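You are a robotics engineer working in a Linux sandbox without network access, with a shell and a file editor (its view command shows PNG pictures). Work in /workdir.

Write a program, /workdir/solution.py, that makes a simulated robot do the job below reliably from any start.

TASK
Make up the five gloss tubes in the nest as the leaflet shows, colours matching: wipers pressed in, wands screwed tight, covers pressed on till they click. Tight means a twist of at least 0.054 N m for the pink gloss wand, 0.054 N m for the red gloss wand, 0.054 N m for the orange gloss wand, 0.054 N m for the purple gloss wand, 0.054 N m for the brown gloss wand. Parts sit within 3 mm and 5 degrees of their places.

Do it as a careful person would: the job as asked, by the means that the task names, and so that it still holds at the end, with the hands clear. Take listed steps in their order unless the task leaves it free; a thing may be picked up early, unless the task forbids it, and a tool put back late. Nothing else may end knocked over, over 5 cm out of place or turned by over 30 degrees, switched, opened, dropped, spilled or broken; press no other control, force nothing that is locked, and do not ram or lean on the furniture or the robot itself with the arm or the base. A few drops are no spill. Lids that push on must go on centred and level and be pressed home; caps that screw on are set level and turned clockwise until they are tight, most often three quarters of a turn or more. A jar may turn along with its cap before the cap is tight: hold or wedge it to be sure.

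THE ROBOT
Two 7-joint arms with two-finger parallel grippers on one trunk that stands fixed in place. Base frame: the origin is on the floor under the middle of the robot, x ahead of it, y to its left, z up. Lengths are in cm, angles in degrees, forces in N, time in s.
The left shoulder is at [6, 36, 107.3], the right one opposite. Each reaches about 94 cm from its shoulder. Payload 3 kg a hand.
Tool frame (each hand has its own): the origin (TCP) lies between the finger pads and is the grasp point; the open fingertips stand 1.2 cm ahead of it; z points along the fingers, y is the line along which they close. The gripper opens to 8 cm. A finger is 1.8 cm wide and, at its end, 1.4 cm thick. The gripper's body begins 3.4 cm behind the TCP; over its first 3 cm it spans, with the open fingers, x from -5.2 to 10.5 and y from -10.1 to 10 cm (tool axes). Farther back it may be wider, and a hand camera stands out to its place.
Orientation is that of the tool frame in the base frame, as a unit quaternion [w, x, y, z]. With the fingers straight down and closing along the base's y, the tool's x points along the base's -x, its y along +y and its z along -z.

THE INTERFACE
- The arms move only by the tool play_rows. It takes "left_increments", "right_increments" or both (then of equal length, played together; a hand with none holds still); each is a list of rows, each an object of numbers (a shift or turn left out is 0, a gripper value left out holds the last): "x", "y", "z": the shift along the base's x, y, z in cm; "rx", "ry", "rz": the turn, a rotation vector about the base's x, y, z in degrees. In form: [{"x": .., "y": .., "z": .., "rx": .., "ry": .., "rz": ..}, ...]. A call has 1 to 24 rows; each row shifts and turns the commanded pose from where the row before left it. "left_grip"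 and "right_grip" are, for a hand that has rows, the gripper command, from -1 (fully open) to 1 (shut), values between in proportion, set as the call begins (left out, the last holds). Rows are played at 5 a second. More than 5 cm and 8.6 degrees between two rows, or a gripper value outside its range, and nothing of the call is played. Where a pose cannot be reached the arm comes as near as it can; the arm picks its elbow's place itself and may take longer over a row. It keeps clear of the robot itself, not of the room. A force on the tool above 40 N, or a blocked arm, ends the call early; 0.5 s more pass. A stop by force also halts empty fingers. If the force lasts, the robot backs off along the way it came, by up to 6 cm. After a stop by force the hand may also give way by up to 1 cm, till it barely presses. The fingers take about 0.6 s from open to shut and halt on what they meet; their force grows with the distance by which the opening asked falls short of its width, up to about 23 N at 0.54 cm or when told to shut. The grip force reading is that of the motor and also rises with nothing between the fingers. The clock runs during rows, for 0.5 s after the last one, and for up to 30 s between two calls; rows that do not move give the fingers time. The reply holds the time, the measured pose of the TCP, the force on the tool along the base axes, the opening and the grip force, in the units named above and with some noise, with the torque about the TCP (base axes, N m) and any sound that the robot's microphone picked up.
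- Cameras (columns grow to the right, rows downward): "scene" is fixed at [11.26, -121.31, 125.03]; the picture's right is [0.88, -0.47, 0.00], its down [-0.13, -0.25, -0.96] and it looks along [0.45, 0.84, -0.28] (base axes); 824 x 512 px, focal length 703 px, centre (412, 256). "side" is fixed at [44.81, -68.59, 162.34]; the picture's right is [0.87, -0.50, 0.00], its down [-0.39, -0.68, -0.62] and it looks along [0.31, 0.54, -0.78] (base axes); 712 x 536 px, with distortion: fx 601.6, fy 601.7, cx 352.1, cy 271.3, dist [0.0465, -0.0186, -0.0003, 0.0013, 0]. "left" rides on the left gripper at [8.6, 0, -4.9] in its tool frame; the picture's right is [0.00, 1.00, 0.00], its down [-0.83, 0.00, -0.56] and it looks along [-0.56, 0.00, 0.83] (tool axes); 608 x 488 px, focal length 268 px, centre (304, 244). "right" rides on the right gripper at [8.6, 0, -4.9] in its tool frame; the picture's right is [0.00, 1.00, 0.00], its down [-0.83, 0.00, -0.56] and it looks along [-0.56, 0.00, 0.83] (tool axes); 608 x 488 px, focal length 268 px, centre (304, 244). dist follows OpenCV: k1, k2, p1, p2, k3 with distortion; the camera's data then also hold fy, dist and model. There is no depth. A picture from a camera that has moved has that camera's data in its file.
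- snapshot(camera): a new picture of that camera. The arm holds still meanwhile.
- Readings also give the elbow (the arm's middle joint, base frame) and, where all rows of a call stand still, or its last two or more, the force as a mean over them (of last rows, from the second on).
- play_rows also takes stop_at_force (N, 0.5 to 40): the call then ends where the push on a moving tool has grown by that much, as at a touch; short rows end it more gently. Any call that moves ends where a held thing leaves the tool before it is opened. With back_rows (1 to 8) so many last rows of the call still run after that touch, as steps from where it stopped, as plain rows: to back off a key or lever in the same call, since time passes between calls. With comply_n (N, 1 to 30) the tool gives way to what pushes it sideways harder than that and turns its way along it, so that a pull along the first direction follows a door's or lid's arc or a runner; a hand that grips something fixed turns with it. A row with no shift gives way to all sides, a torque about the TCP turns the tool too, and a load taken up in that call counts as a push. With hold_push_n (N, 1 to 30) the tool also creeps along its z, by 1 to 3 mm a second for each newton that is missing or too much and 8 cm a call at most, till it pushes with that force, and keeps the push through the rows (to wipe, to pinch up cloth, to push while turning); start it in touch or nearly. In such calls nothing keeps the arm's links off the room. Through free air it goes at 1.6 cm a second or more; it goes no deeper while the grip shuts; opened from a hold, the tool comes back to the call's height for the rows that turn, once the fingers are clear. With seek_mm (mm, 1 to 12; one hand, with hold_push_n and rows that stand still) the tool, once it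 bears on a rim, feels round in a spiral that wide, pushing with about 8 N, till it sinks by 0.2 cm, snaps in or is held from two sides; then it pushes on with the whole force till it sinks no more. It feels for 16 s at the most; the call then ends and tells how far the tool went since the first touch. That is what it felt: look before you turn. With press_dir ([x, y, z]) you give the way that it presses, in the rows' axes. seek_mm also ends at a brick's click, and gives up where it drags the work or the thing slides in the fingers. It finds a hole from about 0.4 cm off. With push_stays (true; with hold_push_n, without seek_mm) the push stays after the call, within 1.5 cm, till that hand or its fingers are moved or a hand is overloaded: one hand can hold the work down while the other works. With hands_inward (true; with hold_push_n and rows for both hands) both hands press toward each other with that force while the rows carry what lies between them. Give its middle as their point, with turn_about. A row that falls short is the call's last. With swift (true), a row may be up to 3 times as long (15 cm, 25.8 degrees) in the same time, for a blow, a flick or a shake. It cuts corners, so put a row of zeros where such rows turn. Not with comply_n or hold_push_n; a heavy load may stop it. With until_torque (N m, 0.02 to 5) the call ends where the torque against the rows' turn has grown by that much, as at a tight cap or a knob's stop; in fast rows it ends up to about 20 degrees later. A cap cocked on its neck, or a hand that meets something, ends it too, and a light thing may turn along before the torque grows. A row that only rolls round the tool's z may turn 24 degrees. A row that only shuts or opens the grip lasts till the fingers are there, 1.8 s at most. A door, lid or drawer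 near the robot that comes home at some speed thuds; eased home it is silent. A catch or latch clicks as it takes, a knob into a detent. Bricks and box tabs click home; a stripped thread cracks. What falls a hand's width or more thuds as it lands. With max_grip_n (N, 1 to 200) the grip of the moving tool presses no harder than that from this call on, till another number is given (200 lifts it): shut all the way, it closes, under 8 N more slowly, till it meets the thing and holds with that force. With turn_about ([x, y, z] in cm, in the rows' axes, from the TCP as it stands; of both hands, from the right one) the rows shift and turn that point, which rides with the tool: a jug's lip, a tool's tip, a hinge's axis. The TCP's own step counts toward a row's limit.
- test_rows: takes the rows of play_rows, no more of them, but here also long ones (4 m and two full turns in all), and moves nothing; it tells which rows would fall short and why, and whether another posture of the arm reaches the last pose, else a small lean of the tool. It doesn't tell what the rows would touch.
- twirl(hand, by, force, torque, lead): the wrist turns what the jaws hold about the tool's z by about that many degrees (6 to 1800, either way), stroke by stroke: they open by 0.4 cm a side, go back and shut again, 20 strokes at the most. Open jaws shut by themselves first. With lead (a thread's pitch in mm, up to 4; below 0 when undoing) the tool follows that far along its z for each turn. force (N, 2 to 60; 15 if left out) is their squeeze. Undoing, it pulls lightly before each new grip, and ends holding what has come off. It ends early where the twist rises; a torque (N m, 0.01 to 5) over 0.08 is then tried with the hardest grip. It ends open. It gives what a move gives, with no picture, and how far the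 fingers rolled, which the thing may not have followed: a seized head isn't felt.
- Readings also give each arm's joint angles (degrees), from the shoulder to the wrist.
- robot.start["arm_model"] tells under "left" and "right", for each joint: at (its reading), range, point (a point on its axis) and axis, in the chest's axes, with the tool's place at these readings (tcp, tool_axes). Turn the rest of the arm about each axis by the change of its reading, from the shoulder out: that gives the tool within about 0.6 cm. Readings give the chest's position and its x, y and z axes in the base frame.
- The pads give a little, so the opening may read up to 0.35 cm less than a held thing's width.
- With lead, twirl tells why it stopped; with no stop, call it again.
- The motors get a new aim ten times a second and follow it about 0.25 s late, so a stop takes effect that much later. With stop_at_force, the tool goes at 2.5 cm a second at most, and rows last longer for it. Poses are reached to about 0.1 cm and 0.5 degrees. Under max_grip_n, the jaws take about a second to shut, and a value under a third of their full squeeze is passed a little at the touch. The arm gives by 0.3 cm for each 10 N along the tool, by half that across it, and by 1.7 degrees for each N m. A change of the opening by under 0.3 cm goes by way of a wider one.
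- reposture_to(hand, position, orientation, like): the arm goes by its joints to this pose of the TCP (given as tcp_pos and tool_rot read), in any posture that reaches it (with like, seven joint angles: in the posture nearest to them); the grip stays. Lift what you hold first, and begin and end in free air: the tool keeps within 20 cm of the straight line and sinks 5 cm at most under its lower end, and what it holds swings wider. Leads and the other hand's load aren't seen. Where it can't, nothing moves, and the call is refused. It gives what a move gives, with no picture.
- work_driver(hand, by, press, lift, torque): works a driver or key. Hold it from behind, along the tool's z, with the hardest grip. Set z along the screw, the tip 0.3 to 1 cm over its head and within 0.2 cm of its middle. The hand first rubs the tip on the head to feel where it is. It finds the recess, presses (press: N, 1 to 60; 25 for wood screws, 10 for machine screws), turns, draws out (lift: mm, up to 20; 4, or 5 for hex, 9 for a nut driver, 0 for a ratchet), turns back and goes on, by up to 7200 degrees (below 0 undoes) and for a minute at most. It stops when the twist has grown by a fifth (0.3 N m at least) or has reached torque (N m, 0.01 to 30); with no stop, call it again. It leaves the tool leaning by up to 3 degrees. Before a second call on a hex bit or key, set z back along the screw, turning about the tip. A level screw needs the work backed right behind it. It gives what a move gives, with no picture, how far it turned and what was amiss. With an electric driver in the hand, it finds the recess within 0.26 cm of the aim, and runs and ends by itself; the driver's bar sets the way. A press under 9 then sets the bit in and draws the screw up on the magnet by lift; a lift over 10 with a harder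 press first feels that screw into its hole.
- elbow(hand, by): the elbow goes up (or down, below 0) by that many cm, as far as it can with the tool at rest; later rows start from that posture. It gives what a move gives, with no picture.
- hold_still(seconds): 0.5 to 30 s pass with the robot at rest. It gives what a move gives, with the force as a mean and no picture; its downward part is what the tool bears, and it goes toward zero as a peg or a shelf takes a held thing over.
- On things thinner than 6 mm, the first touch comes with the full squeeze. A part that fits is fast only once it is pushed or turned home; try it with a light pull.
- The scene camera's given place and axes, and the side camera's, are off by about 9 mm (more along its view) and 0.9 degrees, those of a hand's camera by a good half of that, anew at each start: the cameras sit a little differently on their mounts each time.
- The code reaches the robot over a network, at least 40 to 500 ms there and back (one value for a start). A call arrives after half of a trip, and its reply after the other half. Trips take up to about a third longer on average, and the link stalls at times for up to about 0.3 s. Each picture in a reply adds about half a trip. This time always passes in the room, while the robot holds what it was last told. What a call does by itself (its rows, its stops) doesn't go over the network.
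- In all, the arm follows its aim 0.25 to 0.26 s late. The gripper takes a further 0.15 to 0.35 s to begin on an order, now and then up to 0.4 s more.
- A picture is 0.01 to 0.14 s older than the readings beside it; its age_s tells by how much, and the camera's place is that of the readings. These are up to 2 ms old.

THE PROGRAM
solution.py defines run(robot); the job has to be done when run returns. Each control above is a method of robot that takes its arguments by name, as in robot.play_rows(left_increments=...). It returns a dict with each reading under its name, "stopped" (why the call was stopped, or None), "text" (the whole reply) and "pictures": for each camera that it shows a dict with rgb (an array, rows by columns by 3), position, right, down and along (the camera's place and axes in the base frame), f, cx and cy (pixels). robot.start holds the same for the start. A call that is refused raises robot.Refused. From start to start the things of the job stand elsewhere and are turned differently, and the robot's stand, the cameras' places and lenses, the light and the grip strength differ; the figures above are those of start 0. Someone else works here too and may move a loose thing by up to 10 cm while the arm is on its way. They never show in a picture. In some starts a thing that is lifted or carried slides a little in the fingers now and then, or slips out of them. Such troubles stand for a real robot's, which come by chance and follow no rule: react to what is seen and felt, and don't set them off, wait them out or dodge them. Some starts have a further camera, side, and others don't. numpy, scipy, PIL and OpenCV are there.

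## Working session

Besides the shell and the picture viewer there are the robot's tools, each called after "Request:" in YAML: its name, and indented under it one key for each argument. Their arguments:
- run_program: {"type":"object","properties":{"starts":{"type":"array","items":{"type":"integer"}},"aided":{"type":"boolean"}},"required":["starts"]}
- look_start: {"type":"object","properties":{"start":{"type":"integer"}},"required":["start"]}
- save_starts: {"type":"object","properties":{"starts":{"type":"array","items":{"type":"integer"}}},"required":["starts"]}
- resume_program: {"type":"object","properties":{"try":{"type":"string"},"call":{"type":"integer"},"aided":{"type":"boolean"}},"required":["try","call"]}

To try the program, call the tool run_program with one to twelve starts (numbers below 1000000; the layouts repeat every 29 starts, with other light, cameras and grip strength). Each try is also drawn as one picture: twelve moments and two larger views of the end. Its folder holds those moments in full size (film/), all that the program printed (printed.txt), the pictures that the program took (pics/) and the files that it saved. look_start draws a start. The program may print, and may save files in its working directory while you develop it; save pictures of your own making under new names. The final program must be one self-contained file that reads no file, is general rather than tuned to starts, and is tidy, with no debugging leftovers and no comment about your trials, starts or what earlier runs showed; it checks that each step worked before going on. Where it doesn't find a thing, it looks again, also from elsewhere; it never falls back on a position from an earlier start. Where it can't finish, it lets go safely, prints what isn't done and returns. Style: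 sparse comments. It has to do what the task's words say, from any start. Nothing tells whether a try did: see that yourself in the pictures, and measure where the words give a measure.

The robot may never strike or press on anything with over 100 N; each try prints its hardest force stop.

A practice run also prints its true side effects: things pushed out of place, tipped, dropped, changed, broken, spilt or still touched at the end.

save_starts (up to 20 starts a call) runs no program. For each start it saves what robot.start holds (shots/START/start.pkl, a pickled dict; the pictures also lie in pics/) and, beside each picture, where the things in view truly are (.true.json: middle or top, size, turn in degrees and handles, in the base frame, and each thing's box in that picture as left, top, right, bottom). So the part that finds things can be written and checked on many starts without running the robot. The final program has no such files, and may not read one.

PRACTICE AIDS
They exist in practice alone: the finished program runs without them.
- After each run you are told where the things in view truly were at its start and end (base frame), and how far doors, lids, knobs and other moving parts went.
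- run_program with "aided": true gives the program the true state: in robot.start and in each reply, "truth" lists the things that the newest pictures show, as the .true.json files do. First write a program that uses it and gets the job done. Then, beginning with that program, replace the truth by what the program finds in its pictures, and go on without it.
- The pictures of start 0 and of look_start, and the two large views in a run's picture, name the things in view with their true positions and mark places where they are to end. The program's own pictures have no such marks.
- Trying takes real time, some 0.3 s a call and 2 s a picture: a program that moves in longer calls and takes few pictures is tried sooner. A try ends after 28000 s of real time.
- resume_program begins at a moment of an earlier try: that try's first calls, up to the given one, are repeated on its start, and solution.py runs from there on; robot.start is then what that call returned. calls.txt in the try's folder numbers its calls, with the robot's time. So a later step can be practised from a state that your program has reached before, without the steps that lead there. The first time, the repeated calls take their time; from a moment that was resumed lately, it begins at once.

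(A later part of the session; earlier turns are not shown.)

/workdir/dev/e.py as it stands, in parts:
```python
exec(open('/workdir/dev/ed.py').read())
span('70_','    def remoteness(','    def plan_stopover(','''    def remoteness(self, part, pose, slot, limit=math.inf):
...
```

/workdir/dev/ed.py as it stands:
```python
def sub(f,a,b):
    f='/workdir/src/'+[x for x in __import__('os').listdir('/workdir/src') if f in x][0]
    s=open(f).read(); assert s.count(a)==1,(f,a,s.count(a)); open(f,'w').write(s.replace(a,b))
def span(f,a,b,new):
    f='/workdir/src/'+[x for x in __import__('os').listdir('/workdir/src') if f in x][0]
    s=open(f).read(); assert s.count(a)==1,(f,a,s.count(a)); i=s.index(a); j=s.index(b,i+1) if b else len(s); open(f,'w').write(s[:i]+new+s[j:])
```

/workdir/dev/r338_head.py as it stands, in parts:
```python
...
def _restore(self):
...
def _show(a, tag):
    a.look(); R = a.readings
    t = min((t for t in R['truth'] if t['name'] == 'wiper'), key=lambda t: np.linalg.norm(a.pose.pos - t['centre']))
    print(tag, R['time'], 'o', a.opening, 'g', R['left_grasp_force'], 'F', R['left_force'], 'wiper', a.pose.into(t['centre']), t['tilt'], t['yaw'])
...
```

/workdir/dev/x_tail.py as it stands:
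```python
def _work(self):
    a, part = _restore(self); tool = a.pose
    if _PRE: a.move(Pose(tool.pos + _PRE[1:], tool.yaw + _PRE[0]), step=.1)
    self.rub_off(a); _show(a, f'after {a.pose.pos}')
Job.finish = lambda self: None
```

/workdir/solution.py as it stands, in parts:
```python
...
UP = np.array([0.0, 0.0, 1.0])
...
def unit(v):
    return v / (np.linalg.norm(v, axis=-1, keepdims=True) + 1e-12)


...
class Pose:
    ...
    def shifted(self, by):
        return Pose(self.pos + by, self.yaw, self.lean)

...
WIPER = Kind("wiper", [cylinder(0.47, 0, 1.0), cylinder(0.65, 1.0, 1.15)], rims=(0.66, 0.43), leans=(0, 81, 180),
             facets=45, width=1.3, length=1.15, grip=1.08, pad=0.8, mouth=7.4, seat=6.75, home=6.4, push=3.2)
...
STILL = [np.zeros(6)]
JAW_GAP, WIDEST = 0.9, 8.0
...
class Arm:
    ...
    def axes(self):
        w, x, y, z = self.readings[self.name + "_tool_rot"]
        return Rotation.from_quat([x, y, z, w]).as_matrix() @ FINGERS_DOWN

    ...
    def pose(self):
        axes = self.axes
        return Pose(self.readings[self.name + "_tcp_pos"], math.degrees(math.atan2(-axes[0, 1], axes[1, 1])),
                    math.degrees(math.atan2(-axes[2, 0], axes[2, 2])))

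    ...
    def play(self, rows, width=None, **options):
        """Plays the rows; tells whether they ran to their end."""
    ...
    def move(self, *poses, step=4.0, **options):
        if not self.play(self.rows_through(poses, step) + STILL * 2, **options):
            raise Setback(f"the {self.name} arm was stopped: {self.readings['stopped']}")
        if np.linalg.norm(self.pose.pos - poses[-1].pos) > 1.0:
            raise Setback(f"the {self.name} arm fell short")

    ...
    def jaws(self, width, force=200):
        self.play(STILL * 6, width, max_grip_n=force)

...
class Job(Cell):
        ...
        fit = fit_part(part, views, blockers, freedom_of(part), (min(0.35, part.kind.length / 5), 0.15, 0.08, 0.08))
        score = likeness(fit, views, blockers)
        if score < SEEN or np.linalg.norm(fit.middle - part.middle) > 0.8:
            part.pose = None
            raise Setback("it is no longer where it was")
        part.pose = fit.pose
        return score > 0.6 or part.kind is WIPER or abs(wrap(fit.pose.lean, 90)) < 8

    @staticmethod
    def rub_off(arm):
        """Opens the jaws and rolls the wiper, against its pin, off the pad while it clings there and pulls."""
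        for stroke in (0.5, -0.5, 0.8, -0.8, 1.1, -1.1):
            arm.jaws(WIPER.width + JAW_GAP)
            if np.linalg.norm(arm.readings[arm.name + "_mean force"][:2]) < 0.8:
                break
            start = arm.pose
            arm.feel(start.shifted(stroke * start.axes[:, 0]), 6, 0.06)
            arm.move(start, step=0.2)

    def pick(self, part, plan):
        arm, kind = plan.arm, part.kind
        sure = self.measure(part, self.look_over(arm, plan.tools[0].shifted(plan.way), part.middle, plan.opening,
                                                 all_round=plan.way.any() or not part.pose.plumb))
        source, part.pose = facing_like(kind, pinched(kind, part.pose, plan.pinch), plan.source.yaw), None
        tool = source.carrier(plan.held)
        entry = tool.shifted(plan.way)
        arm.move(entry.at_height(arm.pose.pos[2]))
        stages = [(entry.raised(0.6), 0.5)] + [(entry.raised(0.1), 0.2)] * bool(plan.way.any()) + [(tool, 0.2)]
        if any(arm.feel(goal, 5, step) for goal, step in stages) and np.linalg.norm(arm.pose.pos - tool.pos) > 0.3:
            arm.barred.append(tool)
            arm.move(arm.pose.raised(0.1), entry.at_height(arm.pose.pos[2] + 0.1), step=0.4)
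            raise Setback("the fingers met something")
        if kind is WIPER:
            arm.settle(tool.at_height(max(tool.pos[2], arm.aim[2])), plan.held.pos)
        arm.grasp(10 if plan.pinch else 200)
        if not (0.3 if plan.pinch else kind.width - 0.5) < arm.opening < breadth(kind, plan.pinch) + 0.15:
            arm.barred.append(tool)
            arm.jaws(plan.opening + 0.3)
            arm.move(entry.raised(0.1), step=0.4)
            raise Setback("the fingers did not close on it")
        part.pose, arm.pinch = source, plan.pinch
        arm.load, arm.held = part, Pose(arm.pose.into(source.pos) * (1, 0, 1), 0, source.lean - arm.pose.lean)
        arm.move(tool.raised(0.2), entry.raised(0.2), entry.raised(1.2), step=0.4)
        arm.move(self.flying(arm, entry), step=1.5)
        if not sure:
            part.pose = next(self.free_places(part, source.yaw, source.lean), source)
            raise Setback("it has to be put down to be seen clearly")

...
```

Request:
resume_program:
  try: "047_start338"
  call: 319
  aided: true

```text
start 338: the program ran to its end; ended at 624 s after 19 calls; force stops 0; side effects: gloss wiper purple is still touched; picture: runs/057_start338/film.png
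truly, at the start (base frame, cm): pink gloss tube middle [50.7, 9.0, 79.6], turned 94.0 degrees; red gloss tube middle [50.3, -10.4, 79.6], turned -6.0 degrees; orange gloss tube middle [44.8, 5.0, 79.6], turned 53.0 degrees; purple gloss tube middle [40.3, -4.2, 79.6], turned 52.0 degrees; brown gloss tube middle [43.9, 0.4, 79.6], turned 110.0 degrees; wiper middle [45.5, 28.5, 77.7], turned 90.0 degrees; pink gloss wand middle [60.5, -22.5, 80.2], turned 90.0 degrees; pink cover middle [40.6, -9.8, 77.6], turned 138.0 degrees; wiper middle [50.5, 28.5, 77.7], turned 90.0 degrees; red gloss wand middle [45.5, -22.5, 80.2], turned 90.0 degrees; red cover middle [64.9, -2.7, 77.6], turned 83.0 degrees; wiper middle [55.5, 28.5, 77.7], turned 90.0 degrees; orange gloss wand middle [65.5, -22.5, 80.2], turned 90.0 degrees; orange cover middle [57.0, -17.5, 77.6], turned 60.0 degrees; wiper middle [60.5, 28.5, 77.7], turned 90.0 degrees; purple gloss wand middle [50.5, -22.5, 80.2], turned 90.0 degrees
truly, at the end (base frame, cm): pink gloss tube middle [57.5, 9.0, 80.4], turned -180.0 degrees; red gloss tube middle [57.5, 4.1, 80.4], turned 90.0 degrees; orange gloss tube middle [57.5, -0.9, 80.4], turned 90.0 degrees; purple gloss tube middle [57.5, -6.0, 80.4], turned 90.0 degrees; brown gloss tube middle [57.5, -11.0, 80.4], turned 90.0 degrees; wiper middle [45.5, 28.5, 77.7], turned 90.0 degrees; pink gloss wand middle [60.5, -22.5, 80.2], turned 90.0 degrees; pink cover middle [40.6, -9.8, 77.6], turned 138.0 degrees; wiper middle [57.5, -11.0, 83.7], turned 88.0 degrees; red gloss wand middle [45.5, -22.5, 80.2], turned 90.0 degrees; red cover middle [64.9, -2.7, 77.6], turned 83.0 degrees; wiper middle [57.5, -6.0, 83.7], turned 90.0 degrees; orange gloss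 wand middle [65.5, -22.5, 80.2], turned 90.0 degrees; orange cover middle [57.0, -17.5, 77.6], turned 60.0 degrees; wiper middle [60.6, 28.5, 77.8], turned 90.0 degrees; purple gloss wand middle [50.5, -22.5, 80.2], turned 90.0 degrees
after [60.14 28.55 78.85] 623.5 o 2.12 g 0.1 F [-6.0, 0.4, 0.4] wiper [ 0.05  0.46 -1.05] 5 90.0
fast 11122 cpu 1
```

```bash
cd /workdir && echo "_PRE = (40, 0.1, 0, 0)" >> solution.py
```

```text
(no output)
```

Request:
resume_program:
  try: "047_start338"
  call: 319
  aided: true

```text
start 338: the program ran to its end; ended at 625 s after 20 calls; force stops 0; side effects: gloss wiper purple is still touched; picture: runs/058_start338/film.png
truly, at the start (base frame, cm): pink gloss tube middle [50.7, 9.0, 79.6], turned 94.0 degrees; red gloss tube middle [50.3, -10.4, 79.6], turned -6.0 degrees; orange gloss tube middle [44.8, 5.0, 79.6], turned 53.0 degrees; purple gloss tube middle [40.3, -4.2, 79.6], turned 52.0 degrees; brown gloss tube middle [43.9, 0.4, 79.6], turned 110.0 degrees; wiper middle [45.5, 28.5, 77.7], turned 90.0 degrees; pink gloss wand middle [60.5, -22.5, 80.2], turned 90.0 degrees; pink cover middle [40.6, -9.8, 77.6], turned 138.0 degrees; wiper middle [50.5, 28.5, 77.7], turned 90.0 degrees; red gloss wand middle [45.5, -22.5, 80.2], turned 90.0 degrees; red cover middle [64.9, -2.7, 77.6], turned 83.0 degrees; wiper middle [55.5, 28.5, 77.7], turned 90.0 degrees; orange gloss wand middle [65.5, -22.5, 80.2], turned 90.0 degrees; orange cover middle [57.0, -17.5, 77.6], turned 60.0 degrees; wiper middle [60.5, 28.5, 77.7], turned 90.0 degrees; purple gloss wand middle [50.5, -22.5, 80.2], turned 90.0 degrees
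truly, at the end (base frame, cm): pink gloss tube middle [57.5, 9.0, 80.4], turned -180.0 degrees; red gloss tube middle [57.5, 4.1, 80.4], turned 90.0 degrees; orange gloss tube middle [57.5, -0.9, 80.4], turned 90.0 degrees; purple gloss tube middle [57.5, -6.0, 80.4], turned 90.0 degrees; brown gloss tube middle [57.5, -11.0, 80.4], turned 90.0 degrees; wiper middle [45.5, 28.5, 77.7], turned 90.0 degrees; pink gloss wand middle [60.5, -22.5, 80.2], turned 90.0 degrees; pink cover middle [40.6, -9.8, 77.6], turned 138.0 degrees; wiper middle [57.5, -11.0, 83.7], turned 88.0 degrees; red gloss wand middle [45.5, -22.5, 80.2], turned 90.0 degrees; red cover middle [64.9, -2.7, 77.6], turned 83.0 degrees; wiper middle [57.5, -6.0, 83.7], turned 90.0 degrees; orange gloss wand middle [65.5, -22.5, 80.2], turned 90.0 degrees; orange cover middle [57.0, -17.5, 77.6], turned 60.0 degrees; wiper middle [60.5, 28.6, 77.7], turned 130.0 degrees; purple gloss wand middle [50.5, -22.5, 80.2], turned 90.0 degrees
after [60.19 28.29 78.79] 624.8 o 2.14 g 0.2 F [-2.0, -3.9, 2.2] wiper [-0.05  0.44 -1.09] 5 130.0
fast 11122 cpu 1
```

```bash
cd /workdir && for r in 057 058; do grep -v pic runs/${r}_start338/trace.txt | cut -c1-170; echo; done
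```

```text
   #1 t590.9 l play_ 6 [200, 0.44999999999999996] [60.12 28.54 78.84] -90.1 0.2 F[-6.3, 0.6, 0.1] M[-5.33, 0.03, -0.06] T-0.02 o2.08 
   #2 t593.1 l play_ 10 [6] [60.05 28.5  78.8 ] -89.4 0.0 F[-0.6, -0.7, 0.5] M[-5.33, 0.03, -0.06] T-0.01 o2.18 stopped in row 7 (left hand): the force on the tool change
   #3 t594.5 l play_ 3 [] [60.08 28.52 78.81] -90.4 0.3 F[-3.3, 0.4, -1.2] M[-3.22, 0.72, -0.51] T-0.01 o2.13 
   #4 t596.5 l play_ 6 [200, 0.44999999999999996] [60.09 28.53 78.84] -90.4 0.3 F[-3.7, 1.1, 0.2] M[-3.68, 1.35, -0.2] T0.03 o2.13 
   #5 t598.9 l play_ 10 [6] [60.1  28.56 78.85] -90.6 0.2 F[-2.3, -1.9, 0.3] M[-3.68, 1.35, -0.2] T0.04 o2.14 stopped in row 8 (left hand): the force on the tool changed 
   #6 t600.4 l play_ 3 [] [60.1  28.56 78.85] -90.6 0.2 F[-2.8, -0.5, 0.2] M[-2.91, -1.04, 0.36] T-0.03 o2.13 
   #7 t602.4 l play_ 6 [200, 0.44999999999999996] [60.1  28.56 78.84] -90.6 0.2 F[-2.6, -0.4, -0.6] M[-2.68, -1.02, 0.35] T0.01 o2.14 
   #8 t604.6 l play_ 15 [6] [60.11 28.54 78.82] -90.5 0.4 F[-4.2, 0.8, 0.6] M[-2.68, -1.02, 0.35] T-0.04 o2.11 stopped in row 7 (left hand): the force on the tool changed
   #9 t606.0 l play_ 3 [] [60.11 28.54 78.83] -90.5 0.4 F[-4.3, 0.5, -1.4] M[-3.92, 0.64, -0.61] T0.02 o2.11 
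   #10 t608.1 l play_ 6 [200, 0.44999999999999996] [60.12 28.54 78.85] -90.5 0.4 F[-4.1, 0.6, 0.7] M[-4.03, 0.73, -0.25] T-0.02 o2.11 
   #11 t610.3 l play_ 15 [6] [60.1  28.57 78.84] -90.6 0.2 F[-2.4, -1.9, 0.2] M[-4.03, 0.73, -0.25] T-0.01 o2.12 stopped in row 7 (left hand): the force on the tool chang
   #12 t611.7 l play_ 3 [] [60.12 28.55 78.84] -90.5 0.3 F[-3.6, -1.0, 0.0] M[-4.49, -0.34, -0.65] T-0.01 o2.12 
   #13 t613.8 l play_ 6 [200, 0.44999999999999996] [60.13 28.55 78.87] -90.5 0.3 F[-4.5, 0.6, 0.0] M[-4.15, 0.06, -0.1] T-0.04 o2.12 
   #14 t616.3 l play_ 20 [6] [60.13 28.52 78.88] -90.3 0.6 F[-4.4, 1.5, 1.9] M[-4.15, 0.06, -0.1] T-0.01 o2.13 stopped in row 8 (left hand): the force on the tool changed
   #15 t617.7 l play_ 3 [] [60.13 28.53 78.88] -90.8 0.2 F[-5.2, 1.7, 1.7] M[-4.57, 0.87, 0.97] T0.03 o2.11 
   #16 t619.7 l play_ 6 [200, 0.44999999999999996] [60.13 28.54 78.87] -90.8 0.2 F[-5.0, 0.6, 1.0] M[-4.9, 0.89, 0.76] T0.01 o2.11 
   #17 t622.1 l play_ 20 [6] [60.11 28.56 78.86] -91.1 0.1 F[-2.5, -1.2, -0.4] M[-4.9, 0.89, 0.76] T0.03 o2.15 stopped in row 8 (left hand): the force on the tool changed
   #18 t623.5 l play_ 3 [] [60.14 28.55 78.85] -90.5 0.2 F[-6.0, 0.4, 0.4] M[-5.09, 0.59, 0.93] T0.0 o2.12 

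   #1 t590.9 l play_ 8 [] [60.45 28.5  78.89] -49.9 -0.1 F[-2.7, -0.3, 0.2] M[-2.99, -0.82, 0.16] T-0.02 o1.17 
   #2 t593.3 l play_ 6 [200, 0.44999999999999996] [60.21 28.31 78.83] -49.7 -0.1 F[-7.0, -4.3, 0.5] M[-6.56, -3.22, 0.3] T0.01 o2.07 
   #3 t595.0 l play_ 10 [6] [60.18 28.24 78.83] -49.0 -0.4 F[-4.3, -0.3, 0.6] M[-6.56, -3.22, 0.3] T0.01 o2.12 stopped in row 5 (left hand): the force on the tool changed
   #4 t596.5 l play_ 3 [] [60.17 28.28 78.83] -49.9 -0.3 F[-3.2, -1.4, -0.5] M[-2.43, -1.48, 0.36] T0.01 o2.11 
   #5 t598.5 l play_ 6 [200, 0.44999999999999996] [60.17 28.27 78.83] -49.9 -0.3 F[-1.7, -0.9, -0.1] M[-3.03, -1.24, 0.35] T0.02 o2.11 
   #6 t600.9 l play_ 10 [6] [60.16 28.29 78.84] -50.1 -0.4 F[-1.3, -2.1, 0.6] M[-3.03, -1.24, 0.35] T-0.04 o2.12 stopped in row 8 (left hand): the force on the tool chang
   #7 t602.4 l play_ 3 [] [60.16 28.29 78.84] -50.1 -0.4 F[-1.5, -1.8, -0.1] M[-1.43, -2.0, 0.4] T0.0 o2.12 
   #8 t604.4 l play_ 6 [200, 0.44999999999999996] [60.16 28.29 78.84] -50.1 -0.4 F[-1.9, -1.8, 0.1] M[-1.86, -2.12, 0.19] T0.0 o2.12 
   #9 t606.4 l play_ 15 [6] [60.18 28.26 78.82] -49.8 -0.2 F[-3.8, 0.1, -0.2] M[-1.86, -2.12, 0.19] T0.03 o2.11 stopped in row 6 (left hand): the force on the tool change
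   #10 t607.8 l play_ 3 [] [60.19 28.27 78.82] -50.3 -0.2 F[-3.0, -1.5, -0.3] M[-3.88, -1.01, 0.3] T-0.01 o2.13 
   #11 t609.8 l play_ 6 [200, 0.44999999999999996] [60.19 28.27 78.82] -50.3 -0.2 F[-3.4, -1.2, 0.1] M[-3.65, -0.84, 0.45] T-0.04 o2.13 
   #12 t612.0 l play_ 15 [6] [60.11 28.31 78.87] -50.6 -0.4 F[0.5, -1.4, -0.2] M[-3.65, -0.84, 0.45] T0.01 o2.18 stopped in row 7 (left hand): the force on the tool chang
   #13 t613.4 l play_ 3 [] [60.19 28.28 78.8 ] -50.6 -0.3 F[-2.6, -2.1, 1.1] M[-2.58, -1.5, 0.97] T0.01 o2.1 
   #14 t615.4 l play_ 6 [200, 0.44999999999999996] [60.18 28.28 78.8 ] -50.6 -0.3 F[-2.2, -1.8, 0.6] M[-2.92, -1.64, 0.77] T-0.01 o2.13 
   #15 t617.5 l play_ 20 [6] [60.19 28.27 78.81] -50.4 0.0 F[-3.0, -1.3, 0.5] M[-2.92, -1.64, 0.77] T0.01 o2.13 stopped in row 6 (left hand): the force on the tool change
   #16 t618.8 l play_ 3 [] [60.18 28.28 78.8 ] -50.4 -0.5 F[-1.9, -2.3, 0.8] M[-2.53, -1.91, 0.46] T0.04 o2.13 
   #17 t620.9 l play_ 6 [200, 0.44999999999999996] [60.18 28.29 78.79] -50.4 -0.5 F[-2.6, -3.0, 0.4] M[-2.78, -1.95, 0.55] T-0.02 o2.13 
   #18 t623.4 l play_ 20 [6] [60.14 28.31 78.79] -50.7 -0.7 F[-2.2, -2.1, -0.3] M[-2.78, -1.95, 0.55] T-0.05 o2.13 stopped in row 9 (left hand): the force on the tool cha
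   #19 t624.8 l play_ 3 [] [60.19 28.29 78.79] -50.4 -0.5 F[-2.0, -3.9, 2.2] M[-2.8, -2.72, 1.93] T-0.05 o2.14 
```

```bash
cd /workdir && cp /tmp/src_047/*.py src/ && python - <<'E'
exec(open('/workdir/dev/ed.py').read())
sub('70_job','''    def pick(self, part, plan):''','''    @staticmethod
    def rub_off(arm):
        """Opens the jaws and tugs the pad off the wiper, which its pin holds, while it clings there and pulls."""
        arm.jaws(WIPER.width + JAW_GAP)
        for tug in (0.35, 0.5, 0.65, 0.8):
            pull = np.multiply(arm.readings[arm.name + "_mean force"], (1, 1, 0))
            if np.linalg.norm(pull) < 1:
                break
            arm.move(arm.pose.shifted(-tug * unit(pull)), arm.pose)

    def pick(self, part, plan):''')
E
cat src/*.py dev/tail.py dev/r338_head.py dev/x_tail.py > solution.py; echo "_PRE = None" >> solution.py
```

```text
(no output)
```

Request:
resume_program:
  try: "047_start338"
  call: 319
  aided: true

```text
start 338: the program ran to its end; ended at 598 s after 6 calls; force stops 0; side effects: gloss wiper purple is still touched; picture: runs/059_start338/film.png
truly, at the start (base frame, cm): pink gloss tube middle [50.7, 9.0, 79.6], turned 94.0 degrees; red gloss tube middle [50.3, -10.4, 79.6], turned -6.0 degrees; orange gloss tube middle [44.8, 5.0, 79.6], turned 53.0 degrees; purple gloss tube middle [40.3, -4.2, 79.6], turned 52.0 degrees; brown gloss tube middle [43.9, 0.4, 79.6], turned 110.0 degrees; wiper middle [45.5, 28.5, 77.7], turned 90.0 degrees; pink gloss wand middle [60.5, -22.5, 80.2], turned 90.0 degrees; pink cover middle [40.6, -9.8, 77.6], turned 138.0 degrees; wiper middle [50.5, 28.5, 77.7], turned 90.0 degrees; red gloss wand middle [45.5, -22.5, 80.2], turned 90.0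 degrees; red cover middle [64.9, -2.7, 77.6], turned 83.0 degrees; wiper middle [55.5, 28.5, 77.7], turned 90.0 degrees; orange gloss wand middle [65.5, -22.5, 80.2], turned 90.0 degrees; orange cover middle [57.0, -17.5, 77.6], turned 60.0 degrees; wiper middle [60.5, 28.5, 77.7], turned 90.0 degrees; purple gloss wand middle [50.5, -22.5, 80.2], turned 90.0 degrees
truly, at the end (base frame, cm): pink gloss tube middle [57.5, 9.0, 80.4], turned -180.0 degrees; red gloss tube middle [57.5, 4.1, 80.4], turned 90.0 degrees; orange gloss tube middle [57.5, -0.9, 80.4], turned 90.0 degrees; purple gloss tube middle [57.5, -6.0, 80.4], turned 90.0 degrees; brown gloss tube middle [57.5, -11.0, 80.4], turned 90.0 degrees; wiper middle [45.5, 28.5, 77.7], turned 90.0 degrees; pink gloss wand middle [60.5, -22.5, 80.2], turned 90.0 degrees; pink cover middle [40.6, -9.8, 77.6], turned 138.0 degrees; wiper middle [57.5, -11.0, 83.7], turned 88.0 degrees; red gloss wand middle [45.5, -22.5, 80.2], turned 90.0 degrees; red cover middle [64.9, -2.7, 77.6], turned 83.0 degrees; wiper middle [57.5, -6.0, 83.7], turned 90.0 degrees; orange gloss wand middle [65.5, -22.5, 80.2], turned 90.0 degrees; orange cover middle [57.0, -17.5, 77.6], turned 60.0 degrees; wiper middle [60.5, 28.5, 77.8], turned 90.0 degrees; purple gloss wand middle [50.5, -22.5, 80.2], turned 90.0 degrees
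after [60.12 28.47 78.82] 597.4 o 2.16 g 0.1 F [-1.4, 2.1, 2.1] wiper [-0.03  0.38 -1.02] 9 90.0
fast 11122 cpu 1
```

```bash
cd /workdir && echo "_PRE = (40, 0.1, 0, 0)" >> solution.py
```

```text
(no output)
```

Request:
resume_program:
  try: "047_start338"
  call: 319
  aided: true

```text
start 338: the program ran to its end; ended at 600 s after 7 calls; force stops 0; side effects: gloss wiper purple is still touched; picture: runs/060_start338/film.png
truly, at the start (base frame, cm): pink gloss tube middle [50.7, 9.0, 79.6], turned 94.0 degrees; red gloss tube middle [50.3, -10.4, 79.6], turned -6.0 degrees; orange gloss tube middle [44.8, 5.0, 79.6], turned 53.0 degrees; purple gloss tube middle [40.3, -4.2, 79.6], turned 52.0 degrees; brown gloss tube middle [43.9, 0.4, 79.6], turned 110.0 degrees; wiper middle [45.5, 28.5, 77.7], turned 90.0 degrees; pink gloss wand middle [60.5, -22.5, 80.2], turned 90.0 degrees; pink cover middle [40.6, -9.8, 77.6], turned 138.0 degrees; wiper middle [50.5, 28.5, 77.7], turned 90.0 degrees; red gloss wand middle [45.5, -22.5, 80.2], turned 90.0 degrees; red cover middle [64.9, -2.7, 77.6], turned 83.0 degrees; wiper middle [55.5, 28.5, 77.7], turned 90.0 degrees; orange gloss wand middle [65.5, -22.5, 80.2], turned 90.0 degrees; orange cover middle [57.0, -17.5, 77.6], turned 60.0 degrees; wiper middle [60.5, 28.5, 77.7], turned 90.0 degrees; purple gloss wand middle [50.5, -22.5, 80.2], turned 90.0 degrees
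truly, at the end (base frame, cm): pink gloss tube middle [57.5, 9.0, 80.4], turned -180.0 degrees; red gloss tube middle [57.5, 4.1, 80.4], turned 90.0 degrees; orange gloss tube middle [57.5, -0.9, 80.4], turned 90.0 degrees; purple gloss tube middle [57.5, -6.0, 80.4], turned 90.0 degrees; brown gloss tube middle [57.5, -11.0, 80.4], turned 90.0 degrees; wiper middle [45.5, 28.5, 77.7], turned 90.0 degrees; pink gloss wand middle [60.5, -22.5, 80.2], turned 90.0 degrees; pink cover middle [40.6, -9.8, 77.6], turned 138.0 degrees; wiper middle [57.5, -11.0, 83.7], turned 88.0 degrees; red gloss wand middle [45.5, -22.5, 80.2], turned 90.0 degrees; red cover middle [64.9, -2.7, 77.6], turned 83.0 degrees; wiper middle [57.5, -6.0, 83.7], turned 90.0 degrees; orange gloss wand middle [65.5, -22.5, 80.2], turned 90.0 degrees; orange cover middle [57.0, -17.5, 77.6], turned 60.0 degrees; wiper middle [60.6, 28.5, 77.7], turned 130.0 degrees; purple gloss wand middle [50.5, -22.5, 80.2], turned 90.0 degrees
after [60.24 28.25 78.78] 599.8 o 2.13 g 0.0 F [-5.4, 0.4, 1.2] wiper [ 0.04  0.44 -1.08] 6 130.0
fast 11122 cpu 1
```

```bash
cd /workdir && for r in 059 060; do grep -v pic runs/${r}_start338/trace.txt | cut -c1-170; echo; done
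```

```text
   #1 t590.9 l play_ 6 [200, 0.44999999999999996] [60.12 28.54 78.84] -90.1 0.2 F[-6.3, 0.6, 0.1] M[-5.33, 0.03, -0.06] T-0.02 o2.08 
   #2 t592.5 l play_ 4 [] [60.09 28.55 78.83] -89.7 -0.2 F[-2.7, -0.2, 0.3] M[-2.35, -0.43, 0.66] T-0.01 o2.16 
   #3 t594.1 l play_ 4 [] [60.07 28.5  78.89] -89.7 -0.2 F[-0.7, 0.6, -0.4] M[-1.34, 0.97, -0.14] T-0.04 o2.16 
   #4 t595.8 l play_ 4 [] [60.06 28.49 78.86] -89.7 -0.2 F[-0.8, 0.8, 0.4] M[-1.62, 1.22, -0.45] T0.01 o2.16 
   #5 t597.4 l play_ 4 [] [60.12 28.47 78.82] -89.5 -0.1 F[-1.4, 2.1, 2.1] M[-2.22, 2.76, 0.81] T0.02 o2.16 

   #1 t590.9 l play_ 8 [] [60.45 28.5  78.89] -49.8 -0.1 F[-2.6, -0.6, 0.4] M[-2.83, -1.02, 0.32] T-0.02 o1.17 
   #2 t593.3 l play_ 6 [200, 0.44999999999999996] [60.21 28.3  78.83] -49.8 -0.0 F[-7.1, -4.0, 0.5] M[-6.71, -2.98, 0.33] T0.0 o2.07 
   #3 t594.9 l play_ 4 [] [60.16 28.25 78.83] -49.7 -0.2 F[-3.0, -0.7, 0.7] M[-2.84, -0.57, 0.39] T0.0 o2.12 
   #4 t596.5 l play_ 4 [] [60.16 28.25 78.83] -49.8 -0.2 F[-2.9, -0.5, -0.7] M[-2.61, -0.2, 0.33] T0.02 o2.12 
   #5 t598.1 l play_ 4 [] [60.22 28.24 78.79] -49.7 -0.1 F[-4.3, 1.5, 1.0] M[-4.13, 1.88, 1.1] T0.0 o2.12 
   #6 t599.8 l play_ 4 [] [60.24 28.25 78.78] -49.5 -0.2 F[-5.4, 0.4, 1.2] M[-5.25, 0.57, 0.65] T0.02 o2.13 
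```

```bash
cd /workdir && cp /tmp/src_047/*.py src/ && cat > dev/x_tail.py <<'E'
def _work(self):
    a, part = _restore(self); tool = a.pose
    a.jaws(2.2); pull = unit(np.multiply(a.readings['left_mean force'], (1, 1, 0)))
    axis = np.cross(UP, -pull) if _PEEL else tool.axes[:, 1]
    about = (-1.0 * pull - 1.2 * UP).tolist()
    for n in _NS:
        a.play([np.r_[0, 0, 0, axis * math.copysign(1.5, n)]] * abs(n) + STILL * 2, turn_about=about); _show(a, f"{n} {a.readings['left_mean force']}")
Job.finish = lambda self: None
E
cat src/*.py dev/tail.py dev/r338_head.py dev/x_tail.py > solution.py; echo "_PEEL, _NS = True, (4, 3, 3, -10, -4, -4, 8)" >> solution.py
```

```text
(no output)
```

Request:
resume_program:
  try: "047_start338"
  call: 319
  aided: true

```text
start 338: the program ran to its end; ended at 610 s after 15 calls; force stops 0; side effects: none; picture: runs/061_start338/film.png
truly, at the start (base frame, cm): pink gloss tube middle [50.7, 9.0, 79.6], turned 94.0 degrees; red gloss tube middle [50.3, -10.4, 79.6], turned -6.0 degrees; orange gloss tube middle [44.8, 5.0, 79.6], turned 53.0 degrees; purple gloss tube middle [40.3, -4.2, 79.6], turned 52.0 degrees; brown gloss tube middle [43.9, 0.4, 79.6], turned 110.0 degrees; wiper middle [45.5, 28.5, 77.7], turned 90.0 degrees; pink gloss wand middle [60.5, -22.5, 80.2], turned 90.0 degrees; pink cover middle [40.6, -9.8, 77.6], turned 138.0 degrees; wiper middle [50.5, 28.5, 77.7], turned 90.0 degrees; red gloss wand middle [45.5, -22.5, 80.2], turned 90.0 degrees; red cover middle [64.9, -2.7, 77.6], turned 83.0 degrees; wiper middle [55.5, 28.5, 77.7], turned 90.0 degrees; orange gloss wand middle [65.5, -22.5, 80.2], turned 90.0 degrees; orange cover middle [57.0, -17.5, 77.6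], turned 60.0 degrees; wiper middle [60.5, 28.5, 77.7], turned 90.0 degrees; purple gloss wand middle [50.5, -22.5, 80.2], turned 90.0 degrees
truly, at the end (base frame, cm): pink gloss tube middle [57.5, 9.0, 80.4], turned -180.0 degrees; red gloss tube middle [57.5, 4.1, 80.4], turned 90.0 degrees; orange gloss tube middle [57.5, -0.9, 80.4], turned 90.0 degrees; purple gloss tube middle [57.5, -6.0, 80.4], turned 90.0 degrees; brown gloss tube middle [57.5, -11.0, 80.4], turned 90.0 degrees; wiper middle [45.5, 28.5, 77.7], turned 90.0 degrees; pink gloss wand middle [60.5, -22.5, 80.2], turned 90.0 degrees; pink cover middle [40.6, -9.8, 77.6], turned 138.0 degrees; wiper middle [57.5, -11.0, 83.7], turned 88.0 degrees; red gloss wand middle [45.5, -22.5, 80.2], turned 90.0 degrees; red cover middle [64.9, -2.7, 77.6], turned 83.0 degrees; wiper middle [57.5, -6.0, 83.7], turned 90.0 degrees; orange gloss wand middle [65.5, -22.5, 80.2], turned 90.0 degrees; orange cover middle [57.0, -17.5, 77.6], turned 60.0 degrees; wiper middle [60.5, 28.5, 77.7], turned 90.0 degrees; purple gloss wand middle [50.5, -22.5, 80.2], turned 90.0 degrees
4 [-7.23, 0.41, -0.36] 592.9 o 2.06 g 0.0 F [-6.6, -1.0, -0.2] wiper [ 0.04  0.33 -1.08] 12 90.0
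3 [-7.09, 0.62, 0.43] 595.2 o 2.06 g 0.1 F [-6.7, 0.3, -0.2] wiper [ 0.05  0.21 -1.13] 16 90.0
3 [-5.4, 0.92, -0.16] 597.4 o 2.12 g 0.1 F [-4.5, 0.8, 1.3] wiper [ 0.03  0.2  -1.12] 20 90.0
-10 [0.02, 0.04, -0.12] 601.1 o 2.17 g 0.1 F [-1.0, 0.5, -0.4] wiper [-0.01 -0.01 -1.17] 0 90.0
-4 [0.07, 0.19, 0.05] 603.6 o 2.17 g 0.0 F [-0.3, 0.0, -0.9] wiper [-0.    0.03 -1.01] 0 90.0
-4 [-0.01, -0.09, -0.01] 606.1 o 2.17 g 0.1 F [-0.2, 0.2, 0.5] wiper [-0.04  0.25 -0.97] 0 90.0
8 [-0.15, 0.32, -0.03] 609.4 o 2.17 g 0.0 F [0.5, 0.1, 0.3] wiper [-0.02  0.01 -1.16] 0 90.0
fast 11122 cpu 1
```

```bash
cd /workdir && echo "_PEEL, _NS = False, (7, 4, 4, -15, -7, -4, -4, 15)" >> solution.py
```

```text
(no output)
```

Request:
resume_program:
  try: "047_start338"
  call: 319
  aided: true

```text
start 338: the program ran to its end; ended at 616 s after 17 calls; force stops 0; side effects: none; picture: runs/062_start338/film.png
truly, at the start (base frame, cm): pink gloss tube middle [50.7, 9.0, 79.6], turned 94.0 degrees; red gloss tube middle [50.3, -10.4, 79.6], turned -6.0 degrees; orange gloss tube middle [44.8, 5.0, 79.6], turned 53.0 degrees; purple gloss tube middle [40.3, -4.2, 79.6], turned 52.0 degrees; brown gloss tube middle [43.9, 0.4, 79.6], turned 110.0 degrees; wiper middle [45.5, 28.5, 77.7], turned 90.0 degrees; pink gloss wand middle [60.5, -22.5, 80.2], turned 90.0 degrees; pink cover middle [40.6, -9.8, 77.6], turned 138.0 degrees; wiper middle [50.5, 28.5, 77.7], turned 90.0 degrees; red gloss wand middle [45.5, -22.5, 80.2], turned 90.0 degrees; red cover middle [64.9, -2.7, 77.6], turned 83.0 degrees; wiper middle [55.5, 28.5, 77.7], turned 90.0 degrees; orange gloss wand middle [65.5, -22.5, 80.2], turned 90.0 degrees; orange cover middle [57.0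, -17.5, 77.6], turned 60.0 degrees; wiper middle [60.5, 28.5, 77.7], turned 90.0 degrees; purple gloss wand middle [50.5, -22.5, 80.2], turned 90.0 degrees
truly, at the end (base frame, cm): pink gloss tube middle [57.5, 9.0, 80.4], turned -180.0 degrees; red gloss tube middle [57.5, 4.1, 80.4], turned 90.0 degrees; orange gloss tube middle [57.5, -0.9, 80.4], turned 90.0 degrees; purple gloss tube middle [57.5, -6.0, 80.4], turned 90.0 degrees; brown gloss tube middle [57.5, -11.0, 80.4], turned 90.0 degrees; wiper middle [45.5, 28.5, 77.7], turned 90.0 degrees; pink gloss wand middle [60.5, -22.5, 80.2], turned 90.0 degrees; pink cover middle [40.6, -9.8, 77.6], turned 138.0 degrees; wiper middle [57.5, -11.0, 83.7], turned 88.0 degrees; red gloss wand middle [45.5, -22.5, 80.2], turned 90.0 degrees; red cover middle [64.9, -2.7, 77.6], turned 83.0 degrees; wiper middle [57.5, -6.0, 83.7], turned 90.0 degrees; orange gloss wand middle [65.5, -22.5, 80.2], turned 90.0 degrees; orange cover middle [57.0, -17.5, 77.6], turned 60.0 degrees; wiper middle [60.5, 28.5, 77.7], turned 99.0 degrees; purple gloss wand middle [50.5, -22.5, 80.2], turned 90.0 degrees
7 [-7.68, 0.45, 0.12] 593.5 o 2.05 g 0.0 F [-7.1, -1.1, 0.4] wiper [ 0.01  0.45 -1.09] 12 90.0
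4 [-8.01, 0.69, 2.62] 596.0 o 2.02 g 0.1 F [-7.8, 0.4, 1.9] wiper [ 0.1   0.43 -1.07] 16 90.0
4 [-8.68, 0.54, 2.79] 598.4 o 2.06 g 0.1 F [-8.9, 1.8, 3.4] wiper [ 0.04  0.43 -1.05] 21 91.0
-15 [0.0, 0.1, -0.13] 603.2 o 2.2 g 0.0 F [0.2, -0.3, 0.6] wiper [-0.01  0.07 -1.02] 0 99.0
-7 [-0.19, 0.26, -0.11] 606.2 o 2.2 g 0.0 F [-1.4, 0.4, 0.1] wiper [ 0.03  0.04 -1.05] 0 99.0
-4 [-0.18, -0.09, -0.15] 608.6 o 2.2 g 0.0 F [0.5, 0.8, -0.6] wiper [ 0.06  0.07 -1.07] 0 99.0
-4 [0.24, 0.05, 0.14] 611.1 o 2.2 g 0.1 F [0.7, 0.1, -0.3] wiper [ 0.03  0.04 -1.18] 0 99.0
15 [0.18, 0.26, -0.18] 615.8 o 2.2 g 0.1 F [-0.4, -0.4, 0.4] wiper [ 0.    0.08 -1.  ] 0 99.0
fast 11122 cpu 1
```

```bash
cd /workdir && cat src/*.py > solution.py && md5sum solution.py && wc -l src/*.py && ls dev | head -80
```

```text
e7c611e337a32483e7a4cad83b4d1944  solution.py
  138 src/10_basics.py
   87 src/15_parts.py
  304 src/20_arm.py
   93 src/30_board.py
  271 src/40_find.py
  127 src/50_plan.py
  203 src/60_cell.py
  354 src/70_job.py
 1577 total
ba0.py
ba1.py
base.py
cal0.pkl
col.pkl
drop_tail.py
drops.py
e.py
ed.py
endpics.py
ev.py
force2_tail.py
force3_tail.py
force_tail.py
grip_tail.py
hand_data.py
job0.pkl
job1.pkl
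job10.pkl
job13.pkl
job15.pkl
job18.pkl
job20.pkl
job21.pkl
job25.pkl
job26.pkl
job313.pkl
job6.pkl
job9.pkl
lash_tail.py
mini.py
miss_tail.py
mkjobs.py
mont.py
off.py
p_bore.py
r313_tail.py
r338_head.py
reach_tail.py
scat.py
skew_tail.py
stats.py
survey_tail.py
t_313.py
t_313b.py
t_338.py
t_a.py
t_b.py
t_c.py
t_cal.py
t_cal2.py
t_cal3.py
t_col.py
t_cov.py
t_d.py
t_e.py
t_f.py
t_find.py
t_g.py
t_guess.py
t_guess2.py
t_guess3.py
t_h.py
t_hand.py
t_id.py
t_id2.py
t_id3.py
t_lie.py
t_map.py
t_mask.py
t_miss.py
t_plan.py
t_rack.py
t_reach.py
t_shape.py
t_stop.py
t_wgrip.py
t_wid.py
t_wip.py
t_wip2.py
```

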